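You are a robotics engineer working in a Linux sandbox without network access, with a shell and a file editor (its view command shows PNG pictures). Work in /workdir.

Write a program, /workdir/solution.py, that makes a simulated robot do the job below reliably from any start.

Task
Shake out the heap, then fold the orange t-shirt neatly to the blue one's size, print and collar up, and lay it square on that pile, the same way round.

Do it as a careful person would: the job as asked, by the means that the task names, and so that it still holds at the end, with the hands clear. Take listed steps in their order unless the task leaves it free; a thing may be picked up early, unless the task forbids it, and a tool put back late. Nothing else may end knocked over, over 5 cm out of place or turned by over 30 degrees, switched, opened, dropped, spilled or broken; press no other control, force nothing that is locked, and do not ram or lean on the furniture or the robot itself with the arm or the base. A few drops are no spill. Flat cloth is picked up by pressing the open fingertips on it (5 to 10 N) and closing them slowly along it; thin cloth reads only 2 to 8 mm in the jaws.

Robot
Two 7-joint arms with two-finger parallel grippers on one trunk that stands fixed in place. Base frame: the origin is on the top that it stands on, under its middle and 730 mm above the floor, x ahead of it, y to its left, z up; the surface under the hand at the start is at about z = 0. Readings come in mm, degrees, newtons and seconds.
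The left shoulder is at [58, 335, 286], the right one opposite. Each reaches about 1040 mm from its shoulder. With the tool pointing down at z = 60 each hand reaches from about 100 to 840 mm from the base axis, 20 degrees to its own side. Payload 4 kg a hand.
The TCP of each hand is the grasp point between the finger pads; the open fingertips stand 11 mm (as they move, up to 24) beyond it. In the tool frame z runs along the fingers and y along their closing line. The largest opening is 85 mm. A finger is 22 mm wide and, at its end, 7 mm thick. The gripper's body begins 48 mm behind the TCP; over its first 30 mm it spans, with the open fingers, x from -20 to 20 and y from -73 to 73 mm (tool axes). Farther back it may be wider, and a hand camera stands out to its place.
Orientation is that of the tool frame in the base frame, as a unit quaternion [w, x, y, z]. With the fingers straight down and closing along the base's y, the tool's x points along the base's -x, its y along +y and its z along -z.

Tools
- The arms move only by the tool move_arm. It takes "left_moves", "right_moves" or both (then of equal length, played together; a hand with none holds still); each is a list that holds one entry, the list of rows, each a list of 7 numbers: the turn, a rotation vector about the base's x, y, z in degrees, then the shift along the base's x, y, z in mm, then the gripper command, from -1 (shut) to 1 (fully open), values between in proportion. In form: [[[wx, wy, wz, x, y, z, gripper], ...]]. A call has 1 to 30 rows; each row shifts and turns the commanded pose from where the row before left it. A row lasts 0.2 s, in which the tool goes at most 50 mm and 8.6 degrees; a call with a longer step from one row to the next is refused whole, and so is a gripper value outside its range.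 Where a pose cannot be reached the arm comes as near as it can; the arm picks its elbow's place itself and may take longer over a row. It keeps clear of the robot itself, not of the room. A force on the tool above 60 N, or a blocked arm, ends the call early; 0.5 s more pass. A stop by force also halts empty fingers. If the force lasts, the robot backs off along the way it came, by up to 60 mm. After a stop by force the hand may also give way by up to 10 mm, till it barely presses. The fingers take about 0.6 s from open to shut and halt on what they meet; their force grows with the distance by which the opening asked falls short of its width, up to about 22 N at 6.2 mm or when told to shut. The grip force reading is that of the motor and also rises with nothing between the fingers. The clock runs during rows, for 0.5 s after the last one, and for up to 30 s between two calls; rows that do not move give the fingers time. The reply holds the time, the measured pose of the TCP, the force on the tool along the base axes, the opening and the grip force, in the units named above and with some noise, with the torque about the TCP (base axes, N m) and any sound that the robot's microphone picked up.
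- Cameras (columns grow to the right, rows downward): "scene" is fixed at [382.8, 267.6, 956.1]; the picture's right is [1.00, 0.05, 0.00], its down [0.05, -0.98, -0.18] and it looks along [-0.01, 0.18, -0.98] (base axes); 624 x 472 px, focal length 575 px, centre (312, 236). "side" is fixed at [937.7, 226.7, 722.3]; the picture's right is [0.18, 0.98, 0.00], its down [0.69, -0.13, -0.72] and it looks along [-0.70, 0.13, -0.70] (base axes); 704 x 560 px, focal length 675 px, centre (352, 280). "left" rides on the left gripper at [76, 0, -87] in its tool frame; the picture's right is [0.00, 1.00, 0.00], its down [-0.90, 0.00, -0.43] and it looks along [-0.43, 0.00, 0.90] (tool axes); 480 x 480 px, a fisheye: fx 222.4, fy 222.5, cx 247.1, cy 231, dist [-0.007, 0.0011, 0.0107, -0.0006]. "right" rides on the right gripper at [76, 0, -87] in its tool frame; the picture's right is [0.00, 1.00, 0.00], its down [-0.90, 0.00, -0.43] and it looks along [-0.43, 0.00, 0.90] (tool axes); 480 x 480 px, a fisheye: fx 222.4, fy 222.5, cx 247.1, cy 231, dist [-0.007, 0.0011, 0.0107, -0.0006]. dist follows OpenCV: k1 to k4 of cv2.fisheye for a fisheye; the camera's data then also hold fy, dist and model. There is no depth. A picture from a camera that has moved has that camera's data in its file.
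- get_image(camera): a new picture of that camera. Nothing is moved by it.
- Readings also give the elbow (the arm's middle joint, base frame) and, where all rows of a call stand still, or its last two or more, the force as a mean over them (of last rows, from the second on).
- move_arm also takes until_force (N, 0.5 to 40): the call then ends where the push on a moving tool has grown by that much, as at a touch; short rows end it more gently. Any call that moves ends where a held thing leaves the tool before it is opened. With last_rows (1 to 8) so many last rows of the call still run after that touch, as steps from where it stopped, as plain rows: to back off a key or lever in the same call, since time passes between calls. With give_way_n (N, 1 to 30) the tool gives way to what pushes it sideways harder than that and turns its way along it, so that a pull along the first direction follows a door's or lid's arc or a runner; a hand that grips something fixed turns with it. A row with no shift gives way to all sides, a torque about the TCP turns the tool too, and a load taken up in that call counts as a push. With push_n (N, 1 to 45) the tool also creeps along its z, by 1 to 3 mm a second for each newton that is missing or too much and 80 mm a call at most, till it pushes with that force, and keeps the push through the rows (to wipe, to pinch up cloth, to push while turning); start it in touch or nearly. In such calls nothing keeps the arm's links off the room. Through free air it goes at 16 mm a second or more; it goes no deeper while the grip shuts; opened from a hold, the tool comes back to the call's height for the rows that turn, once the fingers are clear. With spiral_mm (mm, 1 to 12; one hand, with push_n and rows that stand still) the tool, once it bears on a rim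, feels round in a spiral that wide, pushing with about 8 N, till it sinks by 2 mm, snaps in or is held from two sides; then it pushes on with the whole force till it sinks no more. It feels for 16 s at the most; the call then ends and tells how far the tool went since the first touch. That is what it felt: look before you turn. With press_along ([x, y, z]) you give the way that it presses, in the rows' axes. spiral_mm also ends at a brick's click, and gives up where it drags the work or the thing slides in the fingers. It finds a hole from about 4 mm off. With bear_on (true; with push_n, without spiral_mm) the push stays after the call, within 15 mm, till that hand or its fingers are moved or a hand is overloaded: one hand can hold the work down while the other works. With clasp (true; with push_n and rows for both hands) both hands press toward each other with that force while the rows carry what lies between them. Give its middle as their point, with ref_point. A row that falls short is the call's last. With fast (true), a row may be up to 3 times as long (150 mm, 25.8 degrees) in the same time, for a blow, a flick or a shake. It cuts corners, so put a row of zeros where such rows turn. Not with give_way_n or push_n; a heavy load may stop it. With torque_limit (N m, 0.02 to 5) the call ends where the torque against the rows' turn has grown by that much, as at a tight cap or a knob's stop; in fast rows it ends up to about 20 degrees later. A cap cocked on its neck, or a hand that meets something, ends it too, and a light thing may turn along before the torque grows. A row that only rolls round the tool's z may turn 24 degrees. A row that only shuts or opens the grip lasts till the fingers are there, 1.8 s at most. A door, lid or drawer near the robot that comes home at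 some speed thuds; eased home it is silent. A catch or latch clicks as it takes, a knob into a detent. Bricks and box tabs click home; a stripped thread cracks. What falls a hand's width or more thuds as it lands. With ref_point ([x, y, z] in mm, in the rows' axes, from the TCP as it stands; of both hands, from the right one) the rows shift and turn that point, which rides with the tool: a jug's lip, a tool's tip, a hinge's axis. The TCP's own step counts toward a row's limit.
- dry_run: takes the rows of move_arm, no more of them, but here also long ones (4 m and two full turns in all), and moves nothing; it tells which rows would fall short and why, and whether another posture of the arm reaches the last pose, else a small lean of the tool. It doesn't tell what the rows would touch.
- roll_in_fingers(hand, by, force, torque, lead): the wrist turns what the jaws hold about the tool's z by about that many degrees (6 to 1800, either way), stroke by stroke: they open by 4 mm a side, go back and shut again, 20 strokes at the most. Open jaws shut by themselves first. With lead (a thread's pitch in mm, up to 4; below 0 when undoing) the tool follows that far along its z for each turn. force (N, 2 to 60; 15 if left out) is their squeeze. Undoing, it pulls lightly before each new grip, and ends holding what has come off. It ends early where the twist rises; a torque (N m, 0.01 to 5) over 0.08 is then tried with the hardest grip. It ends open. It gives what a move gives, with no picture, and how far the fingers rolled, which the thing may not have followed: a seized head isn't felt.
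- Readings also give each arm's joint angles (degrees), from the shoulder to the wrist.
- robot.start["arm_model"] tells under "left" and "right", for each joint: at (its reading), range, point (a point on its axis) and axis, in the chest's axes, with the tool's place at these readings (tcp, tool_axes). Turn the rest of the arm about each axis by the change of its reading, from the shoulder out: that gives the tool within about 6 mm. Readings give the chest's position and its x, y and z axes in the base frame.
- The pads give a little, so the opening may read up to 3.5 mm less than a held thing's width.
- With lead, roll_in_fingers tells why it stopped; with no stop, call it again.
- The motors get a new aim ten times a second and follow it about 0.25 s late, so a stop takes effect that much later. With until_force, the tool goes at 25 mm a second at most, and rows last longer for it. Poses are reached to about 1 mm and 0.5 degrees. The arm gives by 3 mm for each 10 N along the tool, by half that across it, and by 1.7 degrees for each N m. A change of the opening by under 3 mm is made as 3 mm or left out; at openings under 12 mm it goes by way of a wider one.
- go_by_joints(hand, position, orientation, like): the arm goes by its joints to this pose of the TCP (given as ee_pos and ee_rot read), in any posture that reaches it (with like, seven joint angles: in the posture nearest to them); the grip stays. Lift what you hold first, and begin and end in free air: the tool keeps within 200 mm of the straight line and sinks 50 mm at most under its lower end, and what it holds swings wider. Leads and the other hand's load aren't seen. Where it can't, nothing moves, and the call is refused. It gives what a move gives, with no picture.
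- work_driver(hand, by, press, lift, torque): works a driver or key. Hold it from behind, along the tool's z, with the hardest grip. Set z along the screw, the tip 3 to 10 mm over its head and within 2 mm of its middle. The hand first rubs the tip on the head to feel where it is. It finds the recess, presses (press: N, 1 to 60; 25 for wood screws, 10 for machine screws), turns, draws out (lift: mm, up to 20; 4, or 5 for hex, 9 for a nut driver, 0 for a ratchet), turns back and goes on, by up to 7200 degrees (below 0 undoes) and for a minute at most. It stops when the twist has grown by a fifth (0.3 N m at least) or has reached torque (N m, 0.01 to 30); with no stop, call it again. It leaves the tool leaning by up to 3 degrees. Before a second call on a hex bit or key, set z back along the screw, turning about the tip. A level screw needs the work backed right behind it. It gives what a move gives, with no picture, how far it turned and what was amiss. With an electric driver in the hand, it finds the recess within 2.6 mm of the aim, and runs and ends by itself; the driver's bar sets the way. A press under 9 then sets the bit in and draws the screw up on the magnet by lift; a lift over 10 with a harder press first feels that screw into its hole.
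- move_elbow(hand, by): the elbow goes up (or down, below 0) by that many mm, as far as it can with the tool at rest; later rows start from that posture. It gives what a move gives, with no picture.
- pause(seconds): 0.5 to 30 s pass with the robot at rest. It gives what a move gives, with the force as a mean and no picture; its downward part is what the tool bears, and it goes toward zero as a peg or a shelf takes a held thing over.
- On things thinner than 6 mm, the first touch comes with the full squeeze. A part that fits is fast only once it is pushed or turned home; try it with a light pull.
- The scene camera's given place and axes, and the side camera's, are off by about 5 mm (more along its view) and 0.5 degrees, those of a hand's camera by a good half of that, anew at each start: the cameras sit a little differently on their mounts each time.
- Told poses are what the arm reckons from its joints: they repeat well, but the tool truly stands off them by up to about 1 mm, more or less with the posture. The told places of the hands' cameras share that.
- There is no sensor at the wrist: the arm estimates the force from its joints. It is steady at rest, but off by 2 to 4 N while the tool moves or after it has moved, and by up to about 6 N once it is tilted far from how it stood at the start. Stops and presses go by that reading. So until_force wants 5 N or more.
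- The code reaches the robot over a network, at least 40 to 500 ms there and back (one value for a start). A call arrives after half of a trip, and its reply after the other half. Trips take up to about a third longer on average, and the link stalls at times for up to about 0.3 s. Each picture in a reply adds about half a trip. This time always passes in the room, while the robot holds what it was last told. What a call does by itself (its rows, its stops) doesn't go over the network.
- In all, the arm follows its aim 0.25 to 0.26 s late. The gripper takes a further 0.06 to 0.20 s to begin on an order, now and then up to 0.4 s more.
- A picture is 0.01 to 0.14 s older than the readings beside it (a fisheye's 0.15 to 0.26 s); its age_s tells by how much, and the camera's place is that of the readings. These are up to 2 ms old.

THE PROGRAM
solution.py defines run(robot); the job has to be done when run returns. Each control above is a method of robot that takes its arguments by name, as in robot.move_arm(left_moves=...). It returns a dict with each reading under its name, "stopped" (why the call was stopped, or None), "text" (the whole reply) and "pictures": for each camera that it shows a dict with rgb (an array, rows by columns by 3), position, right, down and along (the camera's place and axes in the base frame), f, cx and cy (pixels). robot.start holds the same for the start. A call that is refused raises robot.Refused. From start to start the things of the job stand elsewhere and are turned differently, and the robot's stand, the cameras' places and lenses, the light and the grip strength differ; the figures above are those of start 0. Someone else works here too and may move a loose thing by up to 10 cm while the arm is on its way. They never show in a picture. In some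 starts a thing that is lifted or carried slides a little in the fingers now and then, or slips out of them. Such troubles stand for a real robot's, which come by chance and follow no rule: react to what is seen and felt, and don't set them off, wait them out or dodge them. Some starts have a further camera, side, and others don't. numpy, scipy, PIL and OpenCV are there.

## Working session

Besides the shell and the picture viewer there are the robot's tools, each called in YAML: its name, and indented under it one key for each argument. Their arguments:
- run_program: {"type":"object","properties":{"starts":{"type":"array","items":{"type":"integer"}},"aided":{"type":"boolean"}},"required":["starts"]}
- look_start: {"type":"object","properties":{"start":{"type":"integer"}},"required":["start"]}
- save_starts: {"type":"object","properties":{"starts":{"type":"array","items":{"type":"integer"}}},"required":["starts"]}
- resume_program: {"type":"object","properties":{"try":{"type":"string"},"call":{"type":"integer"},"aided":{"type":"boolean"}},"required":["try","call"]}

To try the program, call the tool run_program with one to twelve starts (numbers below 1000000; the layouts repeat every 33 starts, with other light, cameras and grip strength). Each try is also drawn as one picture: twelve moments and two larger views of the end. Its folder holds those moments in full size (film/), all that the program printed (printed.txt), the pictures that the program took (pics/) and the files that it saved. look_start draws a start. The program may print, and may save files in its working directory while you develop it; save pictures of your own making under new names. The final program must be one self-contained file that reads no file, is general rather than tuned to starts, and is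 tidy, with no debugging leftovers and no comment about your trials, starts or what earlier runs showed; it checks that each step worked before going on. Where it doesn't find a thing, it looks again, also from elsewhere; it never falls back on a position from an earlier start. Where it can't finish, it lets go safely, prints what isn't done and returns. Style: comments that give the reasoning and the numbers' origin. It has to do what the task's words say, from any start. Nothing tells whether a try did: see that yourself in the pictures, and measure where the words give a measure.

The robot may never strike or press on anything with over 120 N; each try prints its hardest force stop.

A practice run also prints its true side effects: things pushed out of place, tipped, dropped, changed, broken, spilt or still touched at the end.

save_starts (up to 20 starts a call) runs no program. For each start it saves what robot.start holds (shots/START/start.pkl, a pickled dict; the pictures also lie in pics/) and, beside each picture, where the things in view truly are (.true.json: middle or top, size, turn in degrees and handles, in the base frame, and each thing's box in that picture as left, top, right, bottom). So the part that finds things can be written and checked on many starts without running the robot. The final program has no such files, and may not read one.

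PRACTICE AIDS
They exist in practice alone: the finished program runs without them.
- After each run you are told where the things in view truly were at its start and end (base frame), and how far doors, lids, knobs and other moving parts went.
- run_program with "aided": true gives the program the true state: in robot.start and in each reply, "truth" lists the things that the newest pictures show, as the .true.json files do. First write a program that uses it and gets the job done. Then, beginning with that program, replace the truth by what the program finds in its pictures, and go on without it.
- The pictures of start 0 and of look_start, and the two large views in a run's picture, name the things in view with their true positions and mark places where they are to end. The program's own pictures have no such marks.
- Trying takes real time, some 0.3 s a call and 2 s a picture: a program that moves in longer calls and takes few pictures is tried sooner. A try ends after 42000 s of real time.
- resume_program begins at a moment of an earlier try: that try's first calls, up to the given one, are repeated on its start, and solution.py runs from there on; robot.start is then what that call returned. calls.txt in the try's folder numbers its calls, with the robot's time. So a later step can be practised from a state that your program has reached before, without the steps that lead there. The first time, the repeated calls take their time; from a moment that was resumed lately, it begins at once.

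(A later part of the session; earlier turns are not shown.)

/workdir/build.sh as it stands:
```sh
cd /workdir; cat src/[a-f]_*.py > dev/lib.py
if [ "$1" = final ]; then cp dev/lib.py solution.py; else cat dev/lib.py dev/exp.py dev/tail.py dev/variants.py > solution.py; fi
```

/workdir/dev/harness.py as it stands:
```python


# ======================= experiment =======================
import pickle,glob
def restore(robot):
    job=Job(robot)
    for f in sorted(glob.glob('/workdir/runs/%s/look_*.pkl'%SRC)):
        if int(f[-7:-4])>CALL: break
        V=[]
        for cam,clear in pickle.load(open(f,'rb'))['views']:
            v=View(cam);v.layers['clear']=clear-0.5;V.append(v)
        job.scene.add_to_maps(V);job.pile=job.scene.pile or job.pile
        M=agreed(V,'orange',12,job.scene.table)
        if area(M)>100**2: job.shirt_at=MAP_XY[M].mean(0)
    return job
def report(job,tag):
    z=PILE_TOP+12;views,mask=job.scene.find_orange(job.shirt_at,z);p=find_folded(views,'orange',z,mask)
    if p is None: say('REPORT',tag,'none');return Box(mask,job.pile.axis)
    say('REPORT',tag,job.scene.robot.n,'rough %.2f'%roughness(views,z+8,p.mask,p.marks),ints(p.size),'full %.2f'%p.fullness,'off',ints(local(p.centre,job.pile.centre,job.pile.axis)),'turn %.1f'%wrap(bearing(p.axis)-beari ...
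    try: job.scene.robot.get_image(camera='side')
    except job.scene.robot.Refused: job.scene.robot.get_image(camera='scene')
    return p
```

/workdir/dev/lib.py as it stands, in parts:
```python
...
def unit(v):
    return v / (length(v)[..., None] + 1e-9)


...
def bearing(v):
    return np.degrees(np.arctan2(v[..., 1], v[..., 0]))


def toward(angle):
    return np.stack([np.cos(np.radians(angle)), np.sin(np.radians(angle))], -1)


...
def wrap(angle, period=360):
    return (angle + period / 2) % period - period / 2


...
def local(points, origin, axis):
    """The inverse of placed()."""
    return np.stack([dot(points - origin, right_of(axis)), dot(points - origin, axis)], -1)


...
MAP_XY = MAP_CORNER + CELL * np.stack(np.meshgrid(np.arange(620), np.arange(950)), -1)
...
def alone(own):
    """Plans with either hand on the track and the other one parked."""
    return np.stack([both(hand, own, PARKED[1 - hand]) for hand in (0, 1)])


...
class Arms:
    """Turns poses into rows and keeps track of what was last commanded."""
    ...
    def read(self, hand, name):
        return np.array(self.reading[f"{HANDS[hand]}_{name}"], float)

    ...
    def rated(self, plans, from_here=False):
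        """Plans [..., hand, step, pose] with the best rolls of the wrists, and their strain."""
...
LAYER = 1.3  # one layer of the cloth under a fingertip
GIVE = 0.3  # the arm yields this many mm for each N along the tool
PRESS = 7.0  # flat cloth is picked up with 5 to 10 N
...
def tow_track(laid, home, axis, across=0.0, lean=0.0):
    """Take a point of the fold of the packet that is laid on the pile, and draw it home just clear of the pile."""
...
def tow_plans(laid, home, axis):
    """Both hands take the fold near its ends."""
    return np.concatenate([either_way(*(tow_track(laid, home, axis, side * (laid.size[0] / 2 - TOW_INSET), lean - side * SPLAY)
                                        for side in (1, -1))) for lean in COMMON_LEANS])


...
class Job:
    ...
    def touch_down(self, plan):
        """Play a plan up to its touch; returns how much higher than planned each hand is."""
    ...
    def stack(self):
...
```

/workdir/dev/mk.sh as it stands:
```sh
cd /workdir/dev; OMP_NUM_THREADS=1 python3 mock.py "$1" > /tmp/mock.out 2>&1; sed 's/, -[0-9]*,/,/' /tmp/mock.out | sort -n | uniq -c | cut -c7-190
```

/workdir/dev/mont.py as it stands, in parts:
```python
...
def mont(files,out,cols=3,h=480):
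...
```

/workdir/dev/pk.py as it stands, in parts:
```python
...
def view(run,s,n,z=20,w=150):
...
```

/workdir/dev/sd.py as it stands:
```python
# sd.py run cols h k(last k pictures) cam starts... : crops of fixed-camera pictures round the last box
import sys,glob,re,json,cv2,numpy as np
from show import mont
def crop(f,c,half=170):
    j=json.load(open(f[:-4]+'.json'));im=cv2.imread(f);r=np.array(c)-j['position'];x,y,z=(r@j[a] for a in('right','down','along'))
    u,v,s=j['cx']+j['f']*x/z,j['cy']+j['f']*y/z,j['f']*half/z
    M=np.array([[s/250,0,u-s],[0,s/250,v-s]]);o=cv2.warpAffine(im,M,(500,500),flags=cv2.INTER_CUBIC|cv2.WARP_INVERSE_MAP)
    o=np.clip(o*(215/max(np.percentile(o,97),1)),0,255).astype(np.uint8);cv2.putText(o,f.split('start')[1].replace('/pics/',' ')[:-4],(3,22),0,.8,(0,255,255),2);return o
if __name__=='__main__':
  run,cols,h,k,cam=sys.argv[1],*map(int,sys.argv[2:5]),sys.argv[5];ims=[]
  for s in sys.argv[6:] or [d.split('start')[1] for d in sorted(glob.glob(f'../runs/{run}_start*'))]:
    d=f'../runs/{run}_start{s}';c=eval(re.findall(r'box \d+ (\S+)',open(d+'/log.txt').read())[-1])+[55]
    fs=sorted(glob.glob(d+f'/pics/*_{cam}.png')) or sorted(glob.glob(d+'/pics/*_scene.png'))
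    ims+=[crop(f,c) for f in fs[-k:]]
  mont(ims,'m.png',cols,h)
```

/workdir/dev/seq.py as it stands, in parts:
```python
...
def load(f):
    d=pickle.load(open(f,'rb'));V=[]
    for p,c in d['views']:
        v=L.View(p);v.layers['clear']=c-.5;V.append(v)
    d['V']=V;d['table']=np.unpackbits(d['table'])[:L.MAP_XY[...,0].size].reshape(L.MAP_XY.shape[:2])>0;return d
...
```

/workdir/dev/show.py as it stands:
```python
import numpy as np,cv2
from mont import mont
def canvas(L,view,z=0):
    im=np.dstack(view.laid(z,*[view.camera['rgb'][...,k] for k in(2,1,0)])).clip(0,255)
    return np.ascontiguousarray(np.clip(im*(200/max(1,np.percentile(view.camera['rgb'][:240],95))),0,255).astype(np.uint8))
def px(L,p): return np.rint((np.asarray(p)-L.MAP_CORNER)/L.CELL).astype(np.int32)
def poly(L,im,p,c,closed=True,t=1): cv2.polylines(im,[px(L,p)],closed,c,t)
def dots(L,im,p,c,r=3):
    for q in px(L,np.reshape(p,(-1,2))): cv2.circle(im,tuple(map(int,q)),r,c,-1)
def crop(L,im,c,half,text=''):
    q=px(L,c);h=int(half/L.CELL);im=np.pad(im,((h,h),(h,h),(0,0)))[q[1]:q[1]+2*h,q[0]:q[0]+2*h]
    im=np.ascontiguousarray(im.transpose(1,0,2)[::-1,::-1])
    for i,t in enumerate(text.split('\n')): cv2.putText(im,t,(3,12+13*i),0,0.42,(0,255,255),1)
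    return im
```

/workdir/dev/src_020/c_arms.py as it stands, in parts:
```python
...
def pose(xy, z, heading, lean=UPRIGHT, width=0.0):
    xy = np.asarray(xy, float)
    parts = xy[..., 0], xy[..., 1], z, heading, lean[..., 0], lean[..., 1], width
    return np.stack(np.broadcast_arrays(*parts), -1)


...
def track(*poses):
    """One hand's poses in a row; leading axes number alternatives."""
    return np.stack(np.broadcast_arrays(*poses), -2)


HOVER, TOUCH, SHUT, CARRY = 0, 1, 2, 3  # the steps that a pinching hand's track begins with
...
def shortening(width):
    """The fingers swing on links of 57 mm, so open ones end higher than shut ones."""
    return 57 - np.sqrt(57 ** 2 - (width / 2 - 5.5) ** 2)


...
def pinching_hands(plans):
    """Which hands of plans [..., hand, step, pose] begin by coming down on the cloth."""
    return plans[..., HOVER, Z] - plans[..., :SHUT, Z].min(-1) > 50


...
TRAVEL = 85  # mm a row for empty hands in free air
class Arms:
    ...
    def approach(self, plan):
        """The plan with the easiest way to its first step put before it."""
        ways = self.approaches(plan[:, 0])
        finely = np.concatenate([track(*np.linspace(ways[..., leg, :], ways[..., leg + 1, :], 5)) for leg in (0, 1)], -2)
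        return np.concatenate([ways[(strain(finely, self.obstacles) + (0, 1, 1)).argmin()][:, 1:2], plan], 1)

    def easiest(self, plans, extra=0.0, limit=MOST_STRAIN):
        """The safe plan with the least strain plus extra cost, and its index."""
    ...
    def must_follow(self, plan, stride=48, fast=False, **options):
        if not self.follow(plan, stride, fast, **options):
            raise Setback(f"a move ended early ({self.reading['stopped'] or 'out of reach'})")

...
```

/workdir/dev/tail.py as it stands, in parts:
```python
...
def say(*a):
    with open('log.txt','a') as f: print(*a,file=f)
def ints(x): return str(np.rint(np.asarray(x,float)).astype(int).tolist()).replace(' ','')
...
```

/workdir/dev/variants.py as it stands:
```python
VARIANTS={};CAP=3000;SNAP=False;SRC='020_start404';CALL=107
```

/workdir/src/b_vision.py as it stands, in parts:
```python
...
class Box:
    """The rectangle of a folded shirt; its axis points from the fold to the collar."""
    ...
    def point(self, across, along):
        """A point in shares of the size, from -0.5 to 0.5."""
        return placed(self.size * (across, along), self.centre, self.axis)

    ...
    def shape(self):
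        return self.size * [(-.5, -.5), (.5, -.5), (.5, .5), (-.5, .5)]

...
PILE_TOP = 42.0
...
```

```bash
cd /workdir; ls runs | tail -2; d=$(ls -d runs/022*); cat $d/log.txt | grep -v "#\|^pile" | cut -c1-170 | tail -45
```

```text
021_start0
022_start404
variant {}
box 0 [630,-262] 132 [177,215] out 2 full 0.95
box 0 [640,-265] 132 [177,217] out 1 full 0.96
box 0 [632,-262] 132 [177,214] out 2 full 0.95
box 0 [631,-262] 132 [176,214] out 3 full 0.95
box 0 [632,-263] 131 [177,215] out 1 full 0.95
box 0 [632,-262] 132 [178,214] out 1 full 0.95
box 0 [632,-262] 132 [178,215] out 1 full 0.95
box 0 [633,-261] 131 [178,214] out 2 full 0.95
box 0 [638,-262] 132 [177,216] out 2 full 0.95
box 0 [631,-262] 132 [177,214] out 2 full 0.95
1 find_orange.look [2] t 313.8 real 16 | [364,158] z397.7 F[-1,-2,1] w44.4 | [376,-48] z402.7 F[0,0,1] w44.8 
2 settle.go_by_joints right[42,15,0,71,0,94,0] t 316.0 real 18 | [365,158] z397.4 F[0,-2,1] w44.4 | [376,-49] z402.8 F[1,0,-1] w44.8 
box 4 [634,-258] 132 [177,216] out 2 full 0.95
box 4 [432,5] 108 [188,227] out 4 full 0.96
5 find_pile.look [4] t 320.4 real 25 | [524,-43] z394.5 F[0,-1,1] w44.8 | [512,-227] z402.3 F[-1,1,0] w44.8 
box 7 [638,-262] 132 [178,215] out 2 full 0.96
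plan stack [0,0] 4/4
8 pinch.touch_down [13] t 327.0 real 34 | [484,92] z63.8 F[1,0,1] w84.8 | [339,46] z63.6 F[0,1,0] w85.2 
9 pinch.touch_down [10] t 329.8 real 55 | [484,91] z17.4 F[-1,0,7] w85.2 | [340,47] z17.8 F[0,1,5] w85.6 
10 lay_on_pile.pinch [13] t 333.7 real 132 | [497,53] z31.0 F[0,1,7] w8.8 | [353,10] z32.7 F[0,3,9] w9.2 
11 lay_on_pile.carry [23] t 339.1 real 231 | [745,-262] z237.5 F[0,-3,3] w8.4 | [632,-376] z242.5 F[-1,2,-1] w8.4 
12 lay_on_pile.carry [18] t 343.6 real 325 | [646,-151] z124.2 F[0,-3,1] w8.4 | [529,-263] z125.1 F[2,1,1] w8.4 
13 lay_on_pile.release [12] t 346.9 real 375 | [626,-130] z181.5 F[0,0,1] w65.2 | [510,-244] z176.5 F[0,1,1] w65.6 
14 find_orange.look [11] t 350.7 real 386 | [574,-94] z391.5 F[1,-1,0] w45.2 | [564,-272] z402.6 F[0,0,1] w45.2 
15 settle.go_by_joints left[32,39,0,38,0,85,5] t 353.4 real 389 | [575,-91] z393.2 F[0,-1,0] w45.2 | [564,-272] z402.7 F[0,0,1] w45.2 
box 17 [606,-227] 130 [187,201] out 2 full 0.94
plan draw_home [1] 2/14
18 pinch.touch_down [11] t 357.8 real 395 | [401,490] z383.6 F[1,-1,0] w45.2 | [666,-297] z114.5 F[0,1,2] w50.4 
19 pinch.touch_down [10] t 360.6 real 408 | [401,490] z383.5 F[1,0,0] w45.2 | [666,-297] z66.4 F[1,1,3] w50.4 
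20 pinch.touch_down [1] t 361.6 real 419 | [401,490] z383.6 F[1,-1,0] w45.2 | [666,-297] z65.4 F[1,2,5] w50.4 
21 draw_home.pinch [7] t 363.8 real 454 | [401,490] z383.5 F[1,-1,0] w45.2 | [652,-280] z68.9 F[3,0,5] w3.6 
22 draw_home.carry [8] t 366.2 real 519 | [401,490] z383.6 F[1,-1,0] w45.2 | [695,-324] z90.8 F[0,1,2] w3.6 
23 draw_home.release [13] t 369.6 real 567 | [401,490] z383.5 F[1,-1,0] w45.2 | [730,-362] z180.7 F[0,0,0] w60.4 
24 find_orange.look [8] t 372.3 real 569 | [574,-93] z391.0 F[2,-1,0] w45.2 | [564,-272] z402.7 F[1,2,0] w45.2 
box 26 [639,-257] 130 [184,231] out 2 full 0.95
27 find_orange.look [2] t 375.2 real 575 | [576,-91] z391.7 F[2,-1,0] w45.2 | [564,-272] z402.8 F[1,2,0] w45.2 
box 29 [639,-258] 130 [183,231] out 2 full 0.95
RESULT misfit 11 off [3,2] turn -2 [183,231] out 2 full 0.95 print 154
30 find_orange.look [2] t 378.2 real 579 | [575,-92] z390.7 F[0,-2,0] w45.2 | [564,-272] z402.8 F[1,2,0] w45.2 
box 32 [639,-258] 130 [183,231] out 2 full 0.95
REPORT towed 32 rough 3.61 [183,231] full 0.95 off [3,2] turn -2.4 top 78.0
END t 378.2 {'name': 'orange t-shirt', 'centre': [646.0, -269.0, 55.0], 'corners': [[510.0, -235.0, 47.0], [643.0, -405.0, 51.0], [778.0, -284.0, 62.0], [646.0, -125.0, 4
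```

```bash
cd /workdir; ls runs | tail -3; ls runs/022_start404 runs/022_start404/pics; tail -3 runs/022_start404/calls.txt; cat dev/pk.py | cut -c1-240; grep -c . solution.py
```

```text
020_start411
021_start0
022_start404
runs/022_start404:
calls.txt
film
film.png
log.txt
look_004.pkl
look_007.pkl
look_017.pkl
look_026.pkl
look_029.pkl
look_032.pkl
pics
printed.txt
solution.py

runs/022_start404/pics:
138_right.json
138_right.png
142_left.json
142_left.png
143_right.json
143_right.png
145_left.json
145_left.png
146_right.json
146_right.png
157_left.json
157_left.png
158_right.json
158_right.png
167_left.json
167_left.png
168_right.json
168_right.png
170_left.json
170_left.png
171_right.json
171_right.png
173_left.json
173_left.png
174_right.json
174_right.png
175_side.json
175_side.png
138 378.5 s get_image
139 378.9 s get_image
140 380.1 s get_image
# pk.py cols h run:start:look[:z] ... : packet in its own frame, at 0.7 mm a pixel
import sys,glob,re,cv2
from seq import *
def view(run,s,n,z=20,w=150):
    d=load(f'../runs/{run}_start{s}/look_{int(n):03d}.pkl');log=open(f'../runs/{run}_start{s}/log.txt').read()
    b=min(re.findall(r'box (\d+) (\S+) (\S+) (.*)',log)[::-1],key=lambda b:abs(int(b[0])-int(n)))[1:];o=np.array(eval(b[0]),float);ax=L.toward(float(b[1]))
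    if z>40 and d["B"] is not None: o=np.array(d['B']['centre'][:2]);ax=L.toward(d['B']['yaw']+90)
    v=min(d['V'],key=lambda v:L.length(np.array(v.camera['position'][:2])-o))
    g=L.placed(np.stack(np.meshgrid(np.arange(-w,w,.5),np.arange(w,-w,-.5)),-1),o,ax)
    im=cv2.remap(np.asarray(v.camera['rgb'],np.uint8)[...,::-1],v.project(np.dstack([g,g[...,0]*0+z]))[0].astype(np.float32),None,cv2.INTER_CUBIC)
    im=np.clip(im*(215/np.percentile(im,97)),0,255).astype(np.uint8)
    for x in(-94,94):im[::8,2*(w+x)]=255
    for x in(-114,114):im[2*(w+x),::8]=255
    if d['T']:
        for q,col in zip(d['T']['own_corners']+[d['T']['neck']],[(255,0,0),(255,255,0),(0,255,0),(0,255,255),(255,255,255)]):
            u=L.local(np.array(q[:2]),o,ax);cv2.circle(im,(int(2*(w+u[0])),int(2*(w-u[1]))),5,col,-1)
    cv2.putText(im,f'{s}:{n} {b[2]}',(3,20),0,.7,(0,255,255),2);return im
if __name__=='__main__':
    mont([view(*a.split(':')[:3],*map(int,a.split(':')[3:])) for a in sys.argv[3:]],'m.png',int(sys.argv[1]),int(sys.argv[2]))
1633
```

```bash
cd /workdir; sh dev/mk.sh "[0]" | tail -3; cat dev/mock.py | cut -c1-220 | head -90
```

```text
1 0 (45, 465, 760) t5 cpu8 FAIL [0. 0.]
"""Offline stand-in: no physics, only checks rows and renders a scripted cloth."""
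import sys,os,pickle,json,time,numpy as np,cv2,importlib.util
from scipy.spatial.transform import Rotation as R
sys.path.insert(0,'/workdir/dev')
spec=importlib.util.spec_from_file_location('L','/workdir/solution.py');L=importlib.util.module_from_spec(spec);spec.loader.exec_module(L)
def layout(s):
    d=pickle.load(open(f'/workdir/shots/{s}/start.pkl','rb'));t={}
    for c in d['pictures']:
        for x in json.load(open(f'/workdir/shots/{s}/pics/000_{c}.true.json'))['things']: t[x['name']]=x
    hd=-45 if s in(6,8,10,15,19,24) else 0 if s in(5,7,9,14,16,18,20,21,32) else 45
    votes=0
    for h in L.HANDS:
        v=L.View(d['pictures'][h]);w,sc=v.laid(0,v.layers['wood'],np.asarray(v.camera['rgb'])[...,0]);votes=votes|((w>0)&(sc>70))
    w=L.main_patch(L.opened(votes>0,30),L.length(L.MAP_XY-L.MIDDLE)<400);q=L.local(L.MAP_XY[w],0,L.toward(hd))
    return d,t,hd,q[:,0].min(),q[:,0].max(),q[:,1].max()
class Mock:
    class Refused(Exception):pass
    def __init__(s,n,up,sh=(0,0)):
        d,t,hd,a,b,u=layout(n);s.d=d;s.up=up;s.t=0
        b=415+50*round((b-417)/50);a=b-800;s.board=L.placed([(b+5,u-1200),(b+350,u-1200),(b+350,u+50),(b+5,u+50)],0,L.toward(hd));s.table=L.placed([(a,u-1200),(b,u-1200),(b,u),(a,u)],0,L.toward(hd));s.dim=(hd,int(a),int(
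        B=t['folded blue t-shirt'];s.B=(L.placed(sh,np.array(B['centre'][:2]),L.toward(B['yaw']+90)),L.toward(B['yaw']+90))
        O=t['orange t-shirt'];c=np.array(O['centre'][:2]);s.cloth=L.hull(np.vstack([c+85*L.toward(np.arange(0,360,40)),np.array(O['own_corners'])[:,:2]]));s.print=None
        s.p=[np.array(d[h+'_ee_pos']) for h in L.HANDS];s.R=[R.from_quat(np.roll(d[h+'_ee_rot'],-1)) for h in L.HANDS];s.w=[85,85]
        s.hd=[L.azimuth(k,s.p[k][:2])+(2*k-1)*d[h+'_joint angles'][6] for k,h in enumerate(L.HANDS)]
        s.B0=s.B[0];s.state='heap';s.grab={};s.hist=[];s.trace=[];s.start={**d,**s.reading()}
    def tip(s,k): return s.p[k]+s.R[k].apply([0,0,24.3])
    def reading(s):
        r={'time':round(s.t,1),'stopped':None,'text':''}
        for k,h in enumerate(L.HANDS):
            s.hd[k]+=L.wrap(L.bearing(s.R[k].apply([1,0,0]))-s.hd[k])
            r.update({h+'_ee_pos':s.p[k].round(1).tolist(),h+'_ee_rot':np.roll(s.R[k].as_quat(),1).tolist(),h+'_opening':max(s.w[k],4),h+'_gripper_force':0,h+'_ft_force':[0,0,7*(s.tip(k)[2]<8+42*(np.abs(L.local(s.tip(k)[
              h+'_joint angles':[0,0,0,0,0,0,(s.hd[k]-L.azimuth(k,s.p[k][:2]))*(2*k-1)],h+'_elbow':L.raised_elbow(k,s.p[k]-s.R[k].apply([0,0,309.5])).tolist()})
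        return r
    def pause(s,seconds): s.t+=seconds;return s.reading()
    def go_by_joints(s,**k): raise s.Refused()
    def move_arm(s,left_moves,right_moves,fast=False,**o):
        assert len(left_moves[0])==len(right_moves[0])<=30
        for rows in zip(left_moves[0],right_moves[0]):
            for k,r in enumerate(rows):
                assert np.linalg.norm(r[:3])<=8.6*(3 if fast else 1) and np.linalg.norm(r[3:6])<=50*(3 if fast else 1) and -1<=r[6]<=1,r
                s.p[k]=s.p[k]+r[3:6];s.R[k]=R.from_rotvec(r[:3],degrees=True)*s.R[k];s.w[k]=(r[6]+1)*42.5
                if s.w[k]==0 and k not in s.grab:s.grab[k]=s.tip(k)
            s.t+=.2;h0=list(s.hd);s.reading()
            for k in(0,1):
                pen=np.array([101,121])-np.abs(L.local(s.tip(k)[:2],*s.B))
                if s.w[k]>80 and s.tip(k)[2]<-4 and pen.min()>0:
                    d=L.unit(np.array(rows[k][3:5]))*pen.min()
                    if L.length(s.cloth.mean(0)-s.B[0])<60:s.cloth=s.cloth+d;s.print=s.print+d
                    s.B=(s.B[0]+d,s.B[1]);s.hist.append([s.tip(0),s.tip(1)]);break
            if s.state in('packet','flat'):
                on=[k for k in(0,1) if k in s.grab and s.state=='packet' or s.w[k]>80 and s.tip(k)[2]<20 and L.length(s.cloth.mean(0)-s.B[0])>60]
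                if on and len(s.grab)<2:
                    k=on[0];c0=s.hist[-1][k][:2];mv=lambda q:L.placed(L.local(q,c0,L.toward(h0[k])),s.tip(k)[:2],L.toward(s.hd[k]));s.cloth=mv(s.cloth);s.o,s.a=mv(s.o),mv(s.o+s.a)-mv(s.o)
                    if s.print is not None:s.print=mv(s.print)
                    if len(s.cloth)==len(L.SHIRT):s.cloth=L.placed(L.SHIRT,s.o,s.a)
            s.hist.append([s.tip(0),s.tip(1)])
            if s.grab and all(s.w[k]>0 for k in s.grab):s.drop();s.grab={}
        s.t+=.8
        if s.state=='heap' and s.grab and len(s.hist)>9:
            k=list(s.grab)[0]
            if s.tip(k)[2]<25 and s.hist[-8][k][2]>100:
                s.cloth=L.placed([(-20,0),(20,0),(70,-330),(0,-480),(-70,-330)],s.tip(k)[:2],L.unit((s.tip(k)-s.hist[-8][k])[:2]));s.state='cone';s.trace.append(s.cloth)
        return s.reading()
    def drop(s):
        ks=list(s.grab);now=np.mean([s.hist[-2][k] for k in ks],0)[:2];way=L.unit(now-np.mean([s.hist[-7][k] for k in ks],0)[:2]);bar=np.array([(-60,-23),(60,-23),(60,23),(-60,23)])
        if s.state=='cone' and len(ks)==1: s.state='heap';return
        if s.state=='packet' and len(ks)==2:s.cloth=L.placed([(-93,75),(93,75),(93,-147),(-93,-147)],now,way);s.print=L.placed(bar-(0,82),now,way);s.trace.append(s.cloth);return
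        if s.state=='packet' and len(ks)==1:
            if not s.up:
                mv=lambda q:q-2*((q-now)@way)[...,None]*way;s.cloth=mv(s.cloth);s.o=mv(s.o);s.up=True;s.print=L.placed(bar+(0,240),s.o,s.a)
            s.trace.append(s.cloth);return
        if s.state=='cone':
            s.o,s.a=now-way*310,way;sh=L.SHIRT.copy();sh[:,1]=sh[:,1].clip(0,325);s.cloth=L.placed(sh,s.o,s.a);s.state='spread'
        elif s.state=='packet': s.cloth=L.placed([(-93,75),(93,75),(93,-147),(-93,-147)],now,way);s.o,s.a=now-way*355,way;s.up=True
        elif len(ks)==2 and max(h[0][2] for h in s.hist[-20:])>250:
            e0=(s.grab[0]-s.grab[1])[:2]@L.right_of(s.a);s.o,s.a=now+way*30,-way;e1=(s.tip(0)-s.tip(1))[:2]@L.right_of(s.a)
            s.up^=bool(e0*e1<0);s.cloth=L.placed(L.SHIRT.clip((-205,0),(205,999)),s.o,s.a);s.state='flat'
        else:
            m=(now+np.mean([s.grab[k] for k in ks],0)[:2])/2+5*way;q=L.local(L.resampled(s.cloth,4),m,way);q[:,1]=q[:,1].clip(0,None);s.cloth=L.placed(q,m,way)
            if abs(way@s.a)>.7:
                s.state='packet';s.cloth=L.placed([(-93,0),(93,0),(93,222),(-93,222)],m,way)
                if way@s.a<0: s.a=way;s.o=m-way*205;s.up=not s.up
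        s.print=L.placed(bar+(0,240),s.o,s.a) if s.up and s.state!='spread' else None;s.trace.append(s.cloth)
    def get_image(s,camera):
        if camera not in L.HANDS: raise s.Refused()
        k=L.HANDS.index(camera);p=dict(s.d['pictures'][camera]);Q=s.R[k];s.t+=.3
        p.update(position=s.p[k]+Q.apply([76,0,-87]),right=Q.apply([0,1,0]),down=Q.apply([-.9026,0,-.4305]),along=Q.apply([-.4305,0,.9026]))
        im=np.full((480,480,3),(100,98,88),np.uint8);v=L.View.__new__(L.View);v.camera=p
        box=np.array([(-1,-1),(1,-1),(1,1),(-1,1)]);z=54 if L.length(s.cloth.mean(0)-s.B[0])<60 else 4
        for poly,h,c in((s.table,0,(170,128,80)),(L.placed(box*(90,110),*s.B),36,(55,75,95)),(L.placed(box*(60,12)-(0,80),*s.B),40,(200,190,170)),(s.cloth,z,(165,88,45)),(s.print,z,(200,170,130)),(s.board,131,(190,200,20
```

```bash
cd /workdir/dev; cat > rp.py <<'E'
# rp.py cols h run_start[:look,look] ... : hand-camera views (both) and side view at each REPORT
import sys,re,glob,json
from pk import *
from sd import crop
ims=[]
for a in sys.argv[3:]:
    run,s=a.split('_');d=f'../runs/{run}_start{s}';log=open(d+'/log.txt').read();sides=sorted(glob.glob(d+'/pics/*_side.png')+glob.glob(d+'/pics/*_scene.png'))
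    reps=re.findall(r'REPORT (\S+) (\d+) (.*)',log);sides=sides[-len(reps):]
    for (tag,n,rest),f in zip(reps,sides):
        im=view(run,s,n,58);cv2.putText(im,tag+' '+rest[6:10]+' top'+rest.split('top')[-1],(3,590),0,1,(0,255,255),2);ims.append(im)
        ims.append(cv2.resize(crop(f,eval(re.findall(r'box %s (\S+)'%n,log)[-1])+[55]),(600,600)))
mont(ims,'m.png',int(sys.argv[1]),int(sys.argv[2]))
E
OMP_NUM_THREADS=1 python3 rp.py 2 500 022_404
```

```text
(no output)
```

View /workdir/dev/m.png

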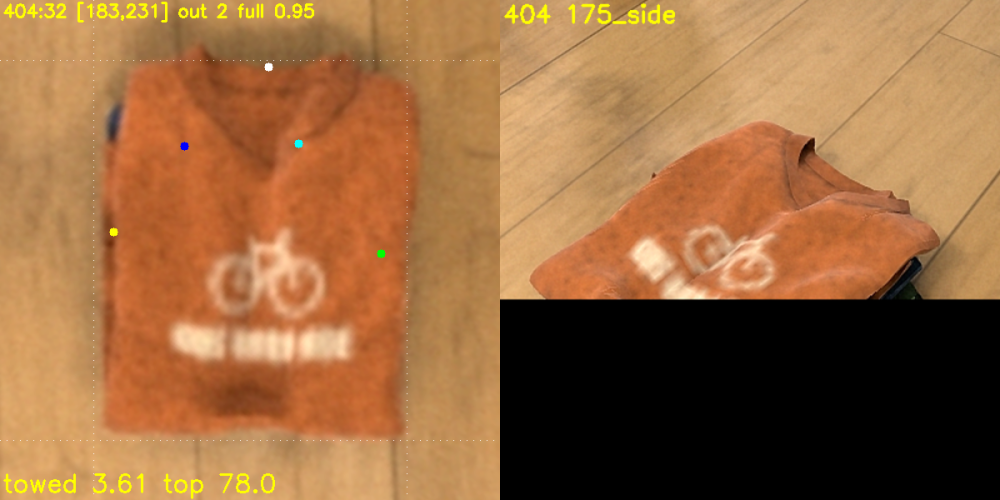

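```bash
cd /workdir/dev; cat > tw.py <<'E'
import json,glob,numpy as np,lib as L
out=[]
for s in range(33):
    t={}
    for f in glob.glob(f'../shots/{s}/pics/*.true.json'):
        for x in json.load(open(f))['things']: t[x['name']]=x
    B=t['folded blue t-shirt'];c=np.array(B['centre'][:2]);ax=L.toward(B['yaw']+90)
    b=L.Box.__new__(L.Box);b.centre,b.axis,b.size=c+ax*45,ax,np.array([187.,200])
    A=L.Arms.__new__(L.Arms);A.obstacles=[(np.full(L.MAP_XY.shape[:2],999.),10)]
    home=c-ax*112
    out.append('%d:%.0f/%.0f'%(s,A.rated(L.alone(L.tow_track(b,home,ax)))[1].min(),A.rated(L.tow_plans(b,home,ax))[1].min()))
print(*out)
E
OMP_NUM_THREADS=1 python3 tw.py
```

```text
0:0/6 1:0/597 2:0/163 3:0/29 4:0/246 5:0/2 6:0/20 7:0/2 8:0/16 9:0/23 10:0/4 11:0/288 12:0/130 13:0/378 14:0/2 15:0/5 16:0/2 17:0/17 18:0/2 19:0/20 20:0/2 21:0/3 22:0/112 23:0/152 24:0/1 25:0/21 26:0/5 27:0/352 28:0/4 29:0/6 30:0/6 31:0/9 32:0/2
```

```bash
cd /workdir/dev; sed -n '/def steps/,/def follow/p' ../src/c_arms.py; sed -n '/^def shortening/,/^def balls/p' ../src/c_arms.py; cat harness.py > exp.py; cat >> exp.py <<'E'
def part(job,p,along,across=0.,w0=25):
    at=p.point(across,along);hd=bearing(p.axis);z=PILE_TOP+6*LAYER-PRESS*GIVE
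    t=track(pose(at,PILE_TOP+120,hd,width=w0),pose(at,z-shortening(w0),hd,width=w0),pose(at,z-shortening(85),hd,width=85),pose(at,PILE_TOP+90,hd,width=85))
    plan,_=job.arms.easiest(alone(t));plan[:,SHUT,Z]+=job.touch_down(plan)+0.8*pinching_hands(plan)
    job.arms.must_follow(plan[:,SHUT:],(3,30))
def stroke(job,a,b,hd,h,w):
    z=PILE_TOP+h-shortening(w);way=unit(b-a)
    t=track(pose(a,PILE_TOP+120,hd,width=w),pose(a,z,hd,width=w),pose(b,z,hd,width=w),pose(b+way*15,PILE_TOP+90,hd,width=w))
    plan,_=job.arms.easiest(alone(t));job.arms.must_follow(job.arms.approach(plan[:,[HOVER]]),TRAVEL,fast=True)
    job.arms.must_follow(plan[:,1:3],(20,20));job.arms.must_follow(plan[:,3:],30)
def run(robot):
    job=restore(robot)
    job.stack()
    p=report(job,'towed')
    part(job,p,.12);p=report(job,'part+')
    part(job,p,-.2);p=report(job,'part-')
    stroke(job,p.point(0,-.38),p.point(0,.42),bearing(p.axis),12,85);p=report(job,'along')
    for s in(1,-1): stroke(job,p.point(0.05*s,0.15),p.point(.5*s,.3),bearing(p.axis)+90,12,45)
    p=report(job,'out')
E
cd ..; sh build.sh
```

```text
    def steps(self, start, goal, stride, turn):
        """Poses [step, hand] from start to goal, at most a stride and a turn apart."""
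        def at(shares):
            line = start + (goal - start) * shares[:, None, None]
            return np.stack([within_reach(hand, line[:, hand]) for hand in (0, 1)], 1)

        shares = np.linspace(0, 1, 61)
        change = np.diff(at(shares), axis=0)
        swing = np.hypot(change[..., HEADING], length(change[..., LEAN]))
        effort = np.r_[0, np.cumsum(np.maximum(length(change[..., XYZ]) / stride, swing / turn).max(1) + 1e-9)]
        count = max(1, int(np.ceil(effort[-1] - 1e-3)))
        return at(np.interp(np.linspace(0, effort[-1], count + 1)[1:], effort, shares))

    def follow(self, plan, stride=48, fast=False, **options):
def shortening(width):
    """The fingers swing on links of 57 mm, so open ones end higher than shut ones."""
    return 57 - np.sqrt(57 ** 2 - (width / 2 - 5.5) ** 2)


def balls(hand, axes, wrist, elbow, width):
```

resume_program:
  try: "020_start404"
  call: 107
  aided: true

```text
start 404: the program ran to its end; ended at 449 s after 64 calls; force stops 0; side effects: none; picture: runs/023_start404/film.png
truly, at the start (base frame, mm): orange t-shirt middle [545.0, -439.0, 32.0], its own corners (two of the hem, then the upper outer ends) [[597.0, -472.0, 1.0], [554.0, -439.0, 2.0], [580.0, -337.0, 1.0], [543.0, -527.0, 1.0]], the middle of its top edge [481.0, -373.0, 4.0], 20% lying open; folded blue t-shirt middle [638.0, -265.0, 31.0], turned 42.0 degrees; folded green t-shirt middle [647.0, -258.0, 10.0], turned 39.0 degrees
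truly, at the end (base frame, mm): orange t-shirt middle [534.0, -205.0, 36.0], its own corners (two of the hem, then the upper outer ends) [[469.0, -180.0, 20.0], [549.0, -151.0, 1.0], [591.0, -150.0, 49.0], [445.0, -233.0, 16.0]], the middle of its top edge [535.0, -155.0, 2.0], 24% lying open; folded blue t-shirt middle [636.0, -264.0, 31.0], turned 42.0 degrees; folded green t-shirt middle [646.0, -257.0, 10.0], turned 39.0 degrees
```

```bash
cd /workdir; d=$(ls -d runs/023*); cat $d/log.txt | grep -v "#\|^pile\|look\|^box\|settle" | cut -c1-160 | sed -n '/REPORT towed/,$p'; cd dev;  OMP_NUM_THREADS=1 python3 rp.py 4 420 023_404
```

```text
REPORT towed 32 rough 5.23 [182,215] full 0.95 off [1,-5] turn -1.8 top 84.0
plan part [1] 0/0
34 part.touch_down [11] t 387.2 real 742 | [400,491] z383.9 F[1,-1,0] w44.8 | [624,-247] z117.8 F[-1,0,2] w24.8 
35 part.touch_down [10] t 390.0 real 775 | [400,491] z384.0 F[1,-1,0] w44.8 | [626,-246] z73.0 F[-1,1,6] w24.8 
36 run.part [9] t 392.6 real 821 | [400,491] z383.9 F[1,-1,0] w44.8 | [625,-247] z155.6 F[1,1,0] w85.2 
REPORT part+ 39 rough 4.15 [185,215] full 0.96 off [3,-4] turn -3.9 top 80.0
plan part [1] 0/0
41 part.touch_down [11] t 401.9 real 833 | [400,491] z384.0 F[0,-2,1] w44.8 | [669,-299] z118.4 F[0,1,2] w25.2 
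42 part.touch_down [10] t 404.6 real 856 | [400,491] z383.8 F[0,-1,1] w44.8 | [670,-298] z73.1 F[1,2,7] w25.2 
43 run.part [9] t 408.0 real 904 | [400,491] z383.8 F[0,-2,1] w44.8 | [670,-299] z154.0 F[0,1,2] w85.2 
REPORT part- 46 rough 4.61 [186,216] full 0.95 off [2,-3] turn -3.3 top 78.0
plan stroke [1] 0/0
48 run.stroke [8] t 417.0 real 915 | [401,491] z384.1 F[1,-1,0] w44.8 | [694,-328] z183.4 F[-1,1,1] w84.8 
49 run.stroke [16] t 421.0 real 961 | [401,491] z383.8 F[0,-1,0] w44.8 | [584,-194] z63.0 F[2,0,3] w85.2 
50 run.stroke [4] t 422.6 real 988 | [401,491] z383.8 F[0,-1,0] w44.8 | [575,-182] z154.0 F[1,1,0] w84.8 
REPORT along 53 rough 2.75 [183,164] full 0.95 off [12,109] turn 173.0 top 74.0
plan stroke [1] 0/0
55 run.stroke [8] t 431.4 real 1001 | [401,490] z383.3 F[0,-1,0] w44.8 | [580,-202] z184.2 F[0,1,2] w44.8 
56 run.stroke [11] t 435.1 real 1038 | [399,491] z383.1 F[0,-1,1] w44.8 | [527,-269] z73.4 F[0,0,2] w44.8 
57 run.stroke [3] t 436.5 real 1057 | [400,491] z383.0 F[0,-1,0] w44.8 | [518,-280] z153.8 F[0,0,1] w44.8 
plan stroke [1] 0/0
58 run.stroke [2] t 437.7 real 1059 | [399,491] z383.3 F[0,0,1] w44.8 | [595,-191] z183.3 F[1,1,2] w44.8 
59 run.stroke [11] t 441.4 real 1088 | [400,491] z383.2 F[0,-1,0] w44.8 | [676,-164] z74.5 F[0,2,2] w44.8 
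60 run.stroke [3] t 443.5 real 1090 | [400,491] z383.2 F[0,0,0] w44.8 | [690,-158] z153.7 F[1,1,1] w44.8 
REPORT out 63 rough 2.71 [170,184] full 0.92 off [-25,100] turn -97.3 top 69.0
END t 446.5 {'name': 'orange t-shirt', 'centre': [534.0, -205.0, 36.0], 'corners': [[429.0, -190.0, 17.0], [504.0, -329.0, 11.0], [656.0, -238.0, 49.0], [571.0,
```

View /workdir/dev/m.png

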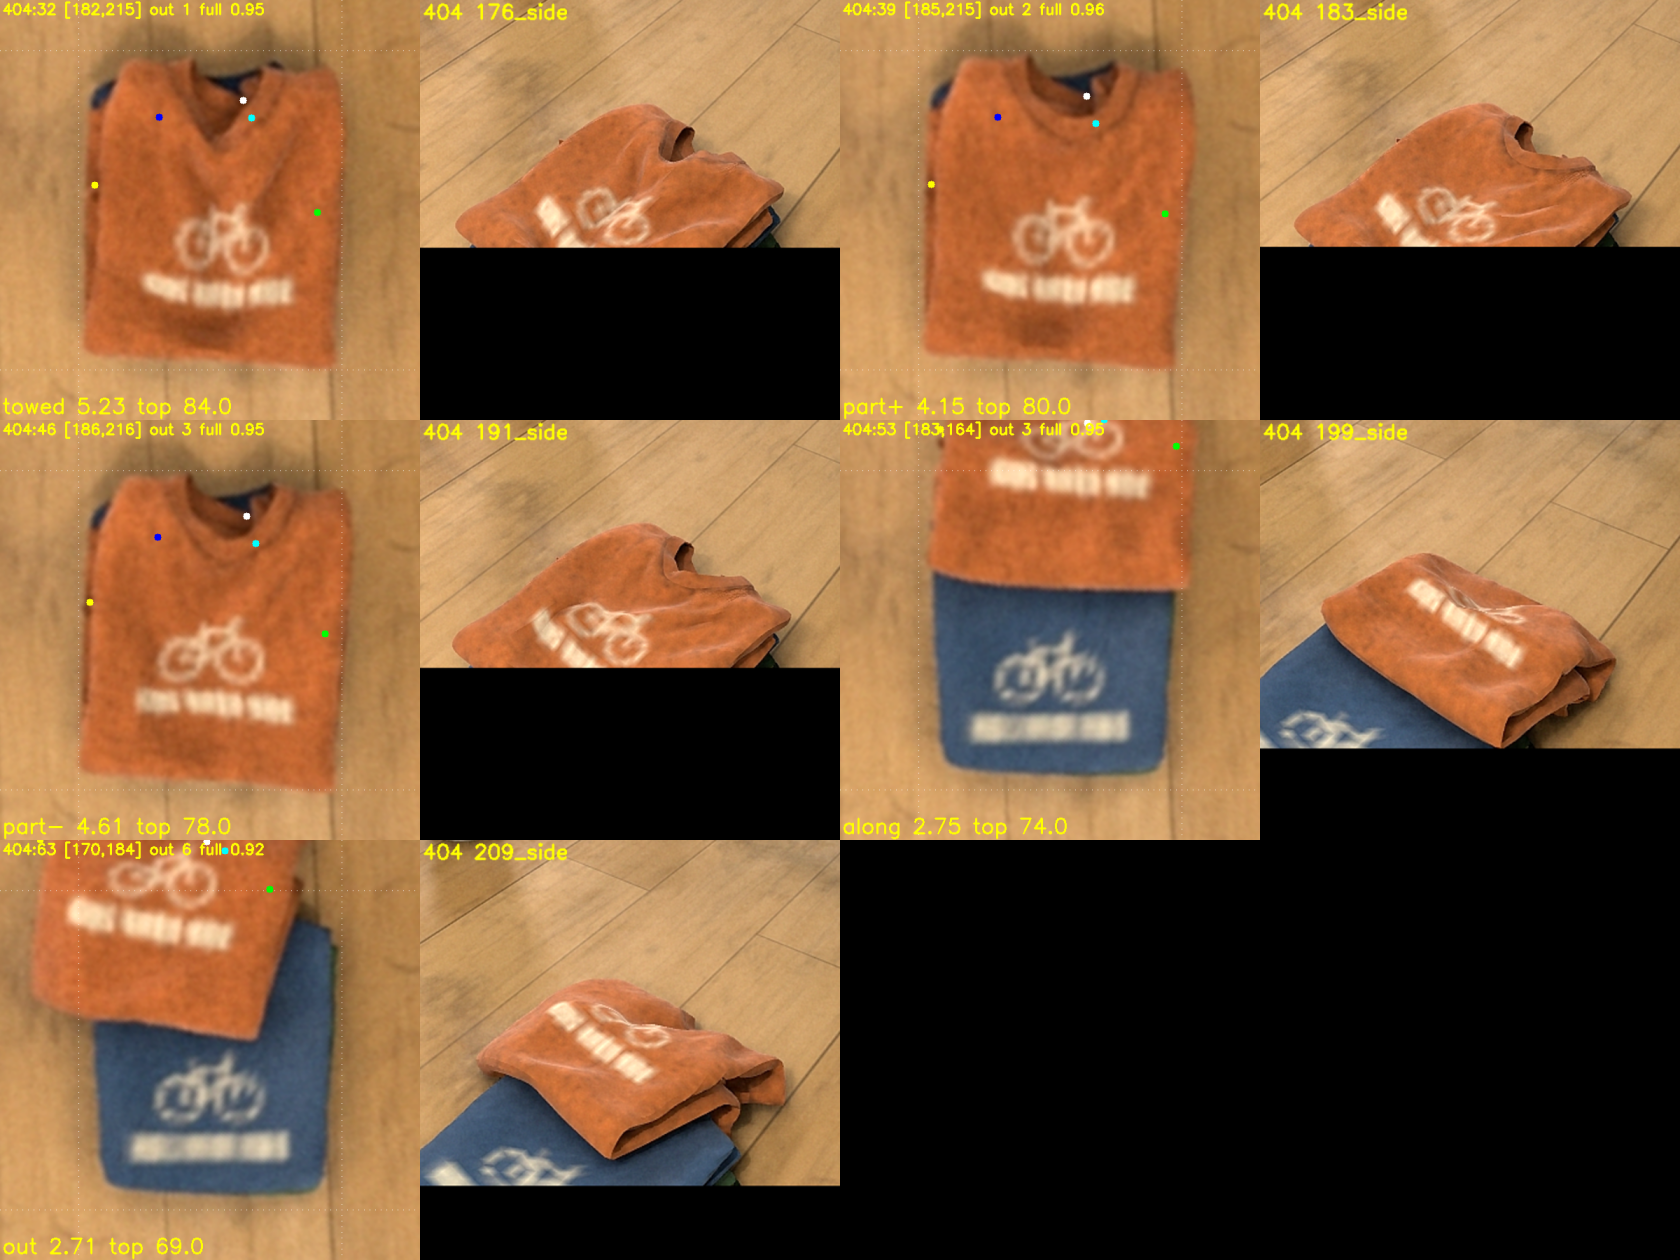

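```bash
cd /workdir/dev; python3 - <<'E'
s=open('exp.py').read();s=s[:s.rindex('def run(robot):')]+'''
def drag_home(job,n):
    pile=job.pile;home=pile.centre-pile.axis*n/2
    for k in range(3):
        laid=report(job,'laid%d'%k);laid=Box(laid.mask,pile.axis);fold=laid.point(0,-.5);say('to go',ints(local(home,fold,pile.axis)))
        if (fold-home)@pile.axis<8: return
        a=fold+45*laid.axis;b=home+45*pile.axis-4*pile.axis;hd=bearing(laid.axis);h2=hd+wrap(bearing(pile.axis)-hd);z=PILE_TOP+11-shortening(85)
        t=track(pose(a,PILE_TOP+120,hd,width=85),pose(a,z,hd,width=85),pose(b,z,h2,width=85),pose(b,PILE_TOP+90,h2,width=85))
        plan,_=job.arms.easiest(alone(t));job.arms.must_follow(job.arms.approach(plan[:,[HOVER]]),TRAVEL,fast=True)
        job.arms.must_follow(plan[:,1:3],(20,12));job.arms.must_follow(plan[:,3:],30)
Job.draw_home=drag_home
def run(robot):
    job=restore(robot)
    with contextlib.suppress(Setback): job.stack()
    p=report(job,'towed')
    part(job,p,.12);p=report(job,'part+')
''';open('exp.py','w').write(s)
E
cd ..; sh build.sh
```

```text
(no output)
```

resume_program:
  try: "020_start404"
  call: 107
  aided: true

```text
start 404: the program ran to its end; ended at 417 s after 49 calls; force stops 0; side effects: none; picture: runs/024_start404/film.png
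truly, at the start (base frame, mm): orange t-shirt middle [545.0, -439.0, 32.0], its own corners (two of the hem, then the upper outer ends) [[597.0, -472.0, 1.0], [554.0, -439.0, 2.0], [580.0, -337.0, 1.0], [543.0, -527.0, 1.0]], the middle of its top edge [481.0, -373.0, 4.0], 20% lying open; folded blue t-shirt middle [638.0, -265.0, 31.0], turned 42.0 degrees; folded green t-shirt middle [647.0, -258.0, 10.0], turned 39.0 degrees
truly, at the end (base frame, mm): orange t-shirt middle [637.0, -261.0, 53.0], its own corners (two of the hem, then the upper outer ends) [[531.0, -205.0, 51.0], [584.0, -170.0, 55.0], [680.0, -195.0, 51.0], [563.0, -318.0, 56.0]], the middle of its top edge [579.0, -192.0, 49.0], 29% lying open; folded blue t-shirt middle [638.0, -265.0, 31.0], turned 42.0 degrees; folded green t-shirt middle [647.0, -258.0, 10.0], turned 39.0 degrees
```

```bash
cd /workdir; d=$(ls -d runs/024*); cat $d/log.txt | grep -v "#\|^pile\|look\|^box\|settle" | cut -c1-160 | sed -n '/REPORT/,$p' | sed 's/| \[40.,49.\][^|]*//'; cd dev;  OMP_NUM_THREADS=1 python3 rp.py 4 400 024_404
```

```text
REPORT laid0 17 rough 3.39 [187,201] full 0.96 off [3,45] turn 1.0 top 76.0
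to go [-5,-58]
plan drag_home [1] 0/0
19 stack.drag_home [8] t 361.1 real 448 | [402,488] z384.6 F[0,0,1] w45.2 | [647,-268] z186.2 F[0,1,2] w85.2 
20 stack.drag_home [13] t 365.2 real 498 | [400,489] z384.0 F[0,0,1] w45.2 | [686,-316] z63.5 F[0,1,2] w85.2 
21 stack.drag_home [4] t 366.8 real 522 | [400,489] z384.1 F[0,0,1] w45.2 | [686,-316] z155.9 F[0,1,1] w85.2 
REPORT laid1 24 rough 4.41 [188,212] full 0.96 off [4,23] turn 1.3 top 77.0
to go [-6,-32]
plan drag_home [1] 0/0
26 stack.drag_home [8] t 375.5 real 535 | [401,488] z384.1 F[1,0,0] w45.2 | [666,-288] z187.4 F[-1,2,0] w85.2 
27 stack.drag_home [10] t 379.0 real 571 | [400,489] z384.2 F[1,0,0] w45.2 | [687,-316] z63.7 F[-1,1,2] w85.2 
28 stack.drag_home [4] t 380.6 real 598 | [400,489] z384.1 F[1,0,0] w45.2 | [686,-316] z156.0 F[0,0,1] w85.2 
REPORT laid2 31 rough 5.53 [188,211] full 0.96 off [4,16] turn -0.3 top 85.0
to go [-3,-25]
plan drag_home [1] 0/0
33 stack.drag_home [8] t 388.6 real 611 | [670,-293] z185.7 F[0,1,2] w85.2 
34 stack.drag_home [10] t 392.1 real 651 | [400,488] z383.7 F[0,0,0] w45.2 | [686,-316] z63.9 F[0,1,2] w85.2 
35 stack.drag_home [4] t 393.7 real 677 | [400,489] z383.7 F[0,0,0] w45.2 | [686,-316] z156.7 F[0,2,1] w85.2 
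SETBACK a pleat lies across the print
REPORT towed 41 rough 5.77 [187,213] full 0.97 off [3,15] turn -0.1 top 86.0
plan part [1] 0/0
43 part.touch_down [11] t 406.1 real 696 | [400,489] z383.6 F[1,0,0] w45.2 | [612,-230] z119.0 F[0,1,2] w25.2 
44 part.touch_down [10] t 408.9 real 729 | [400,489] z383.5 F[1,0,0] w45.2 | [612,-229] z73.2 F[0,0,7] w25.2 
45 run.part [9] t 411.6 real 784 | [400,489] z383.5 F[1,0,0] w45.2 | [612,-229] z155.6 F[1,0,1] w85.2 
REPORT part+ 48 rough 4.67 [191,206] full 0.99 off [5,19] turn -1.5 top 80.0
END t 415.1 {'name': 'orange t-shirt', 'centre': [637.0, -261.0, 53.0], 'corners': [[491.0, -239.0, 41.0], [640.0, -387.0, 50.0], [761.0, -273.0, 50.0], [616.0,
```

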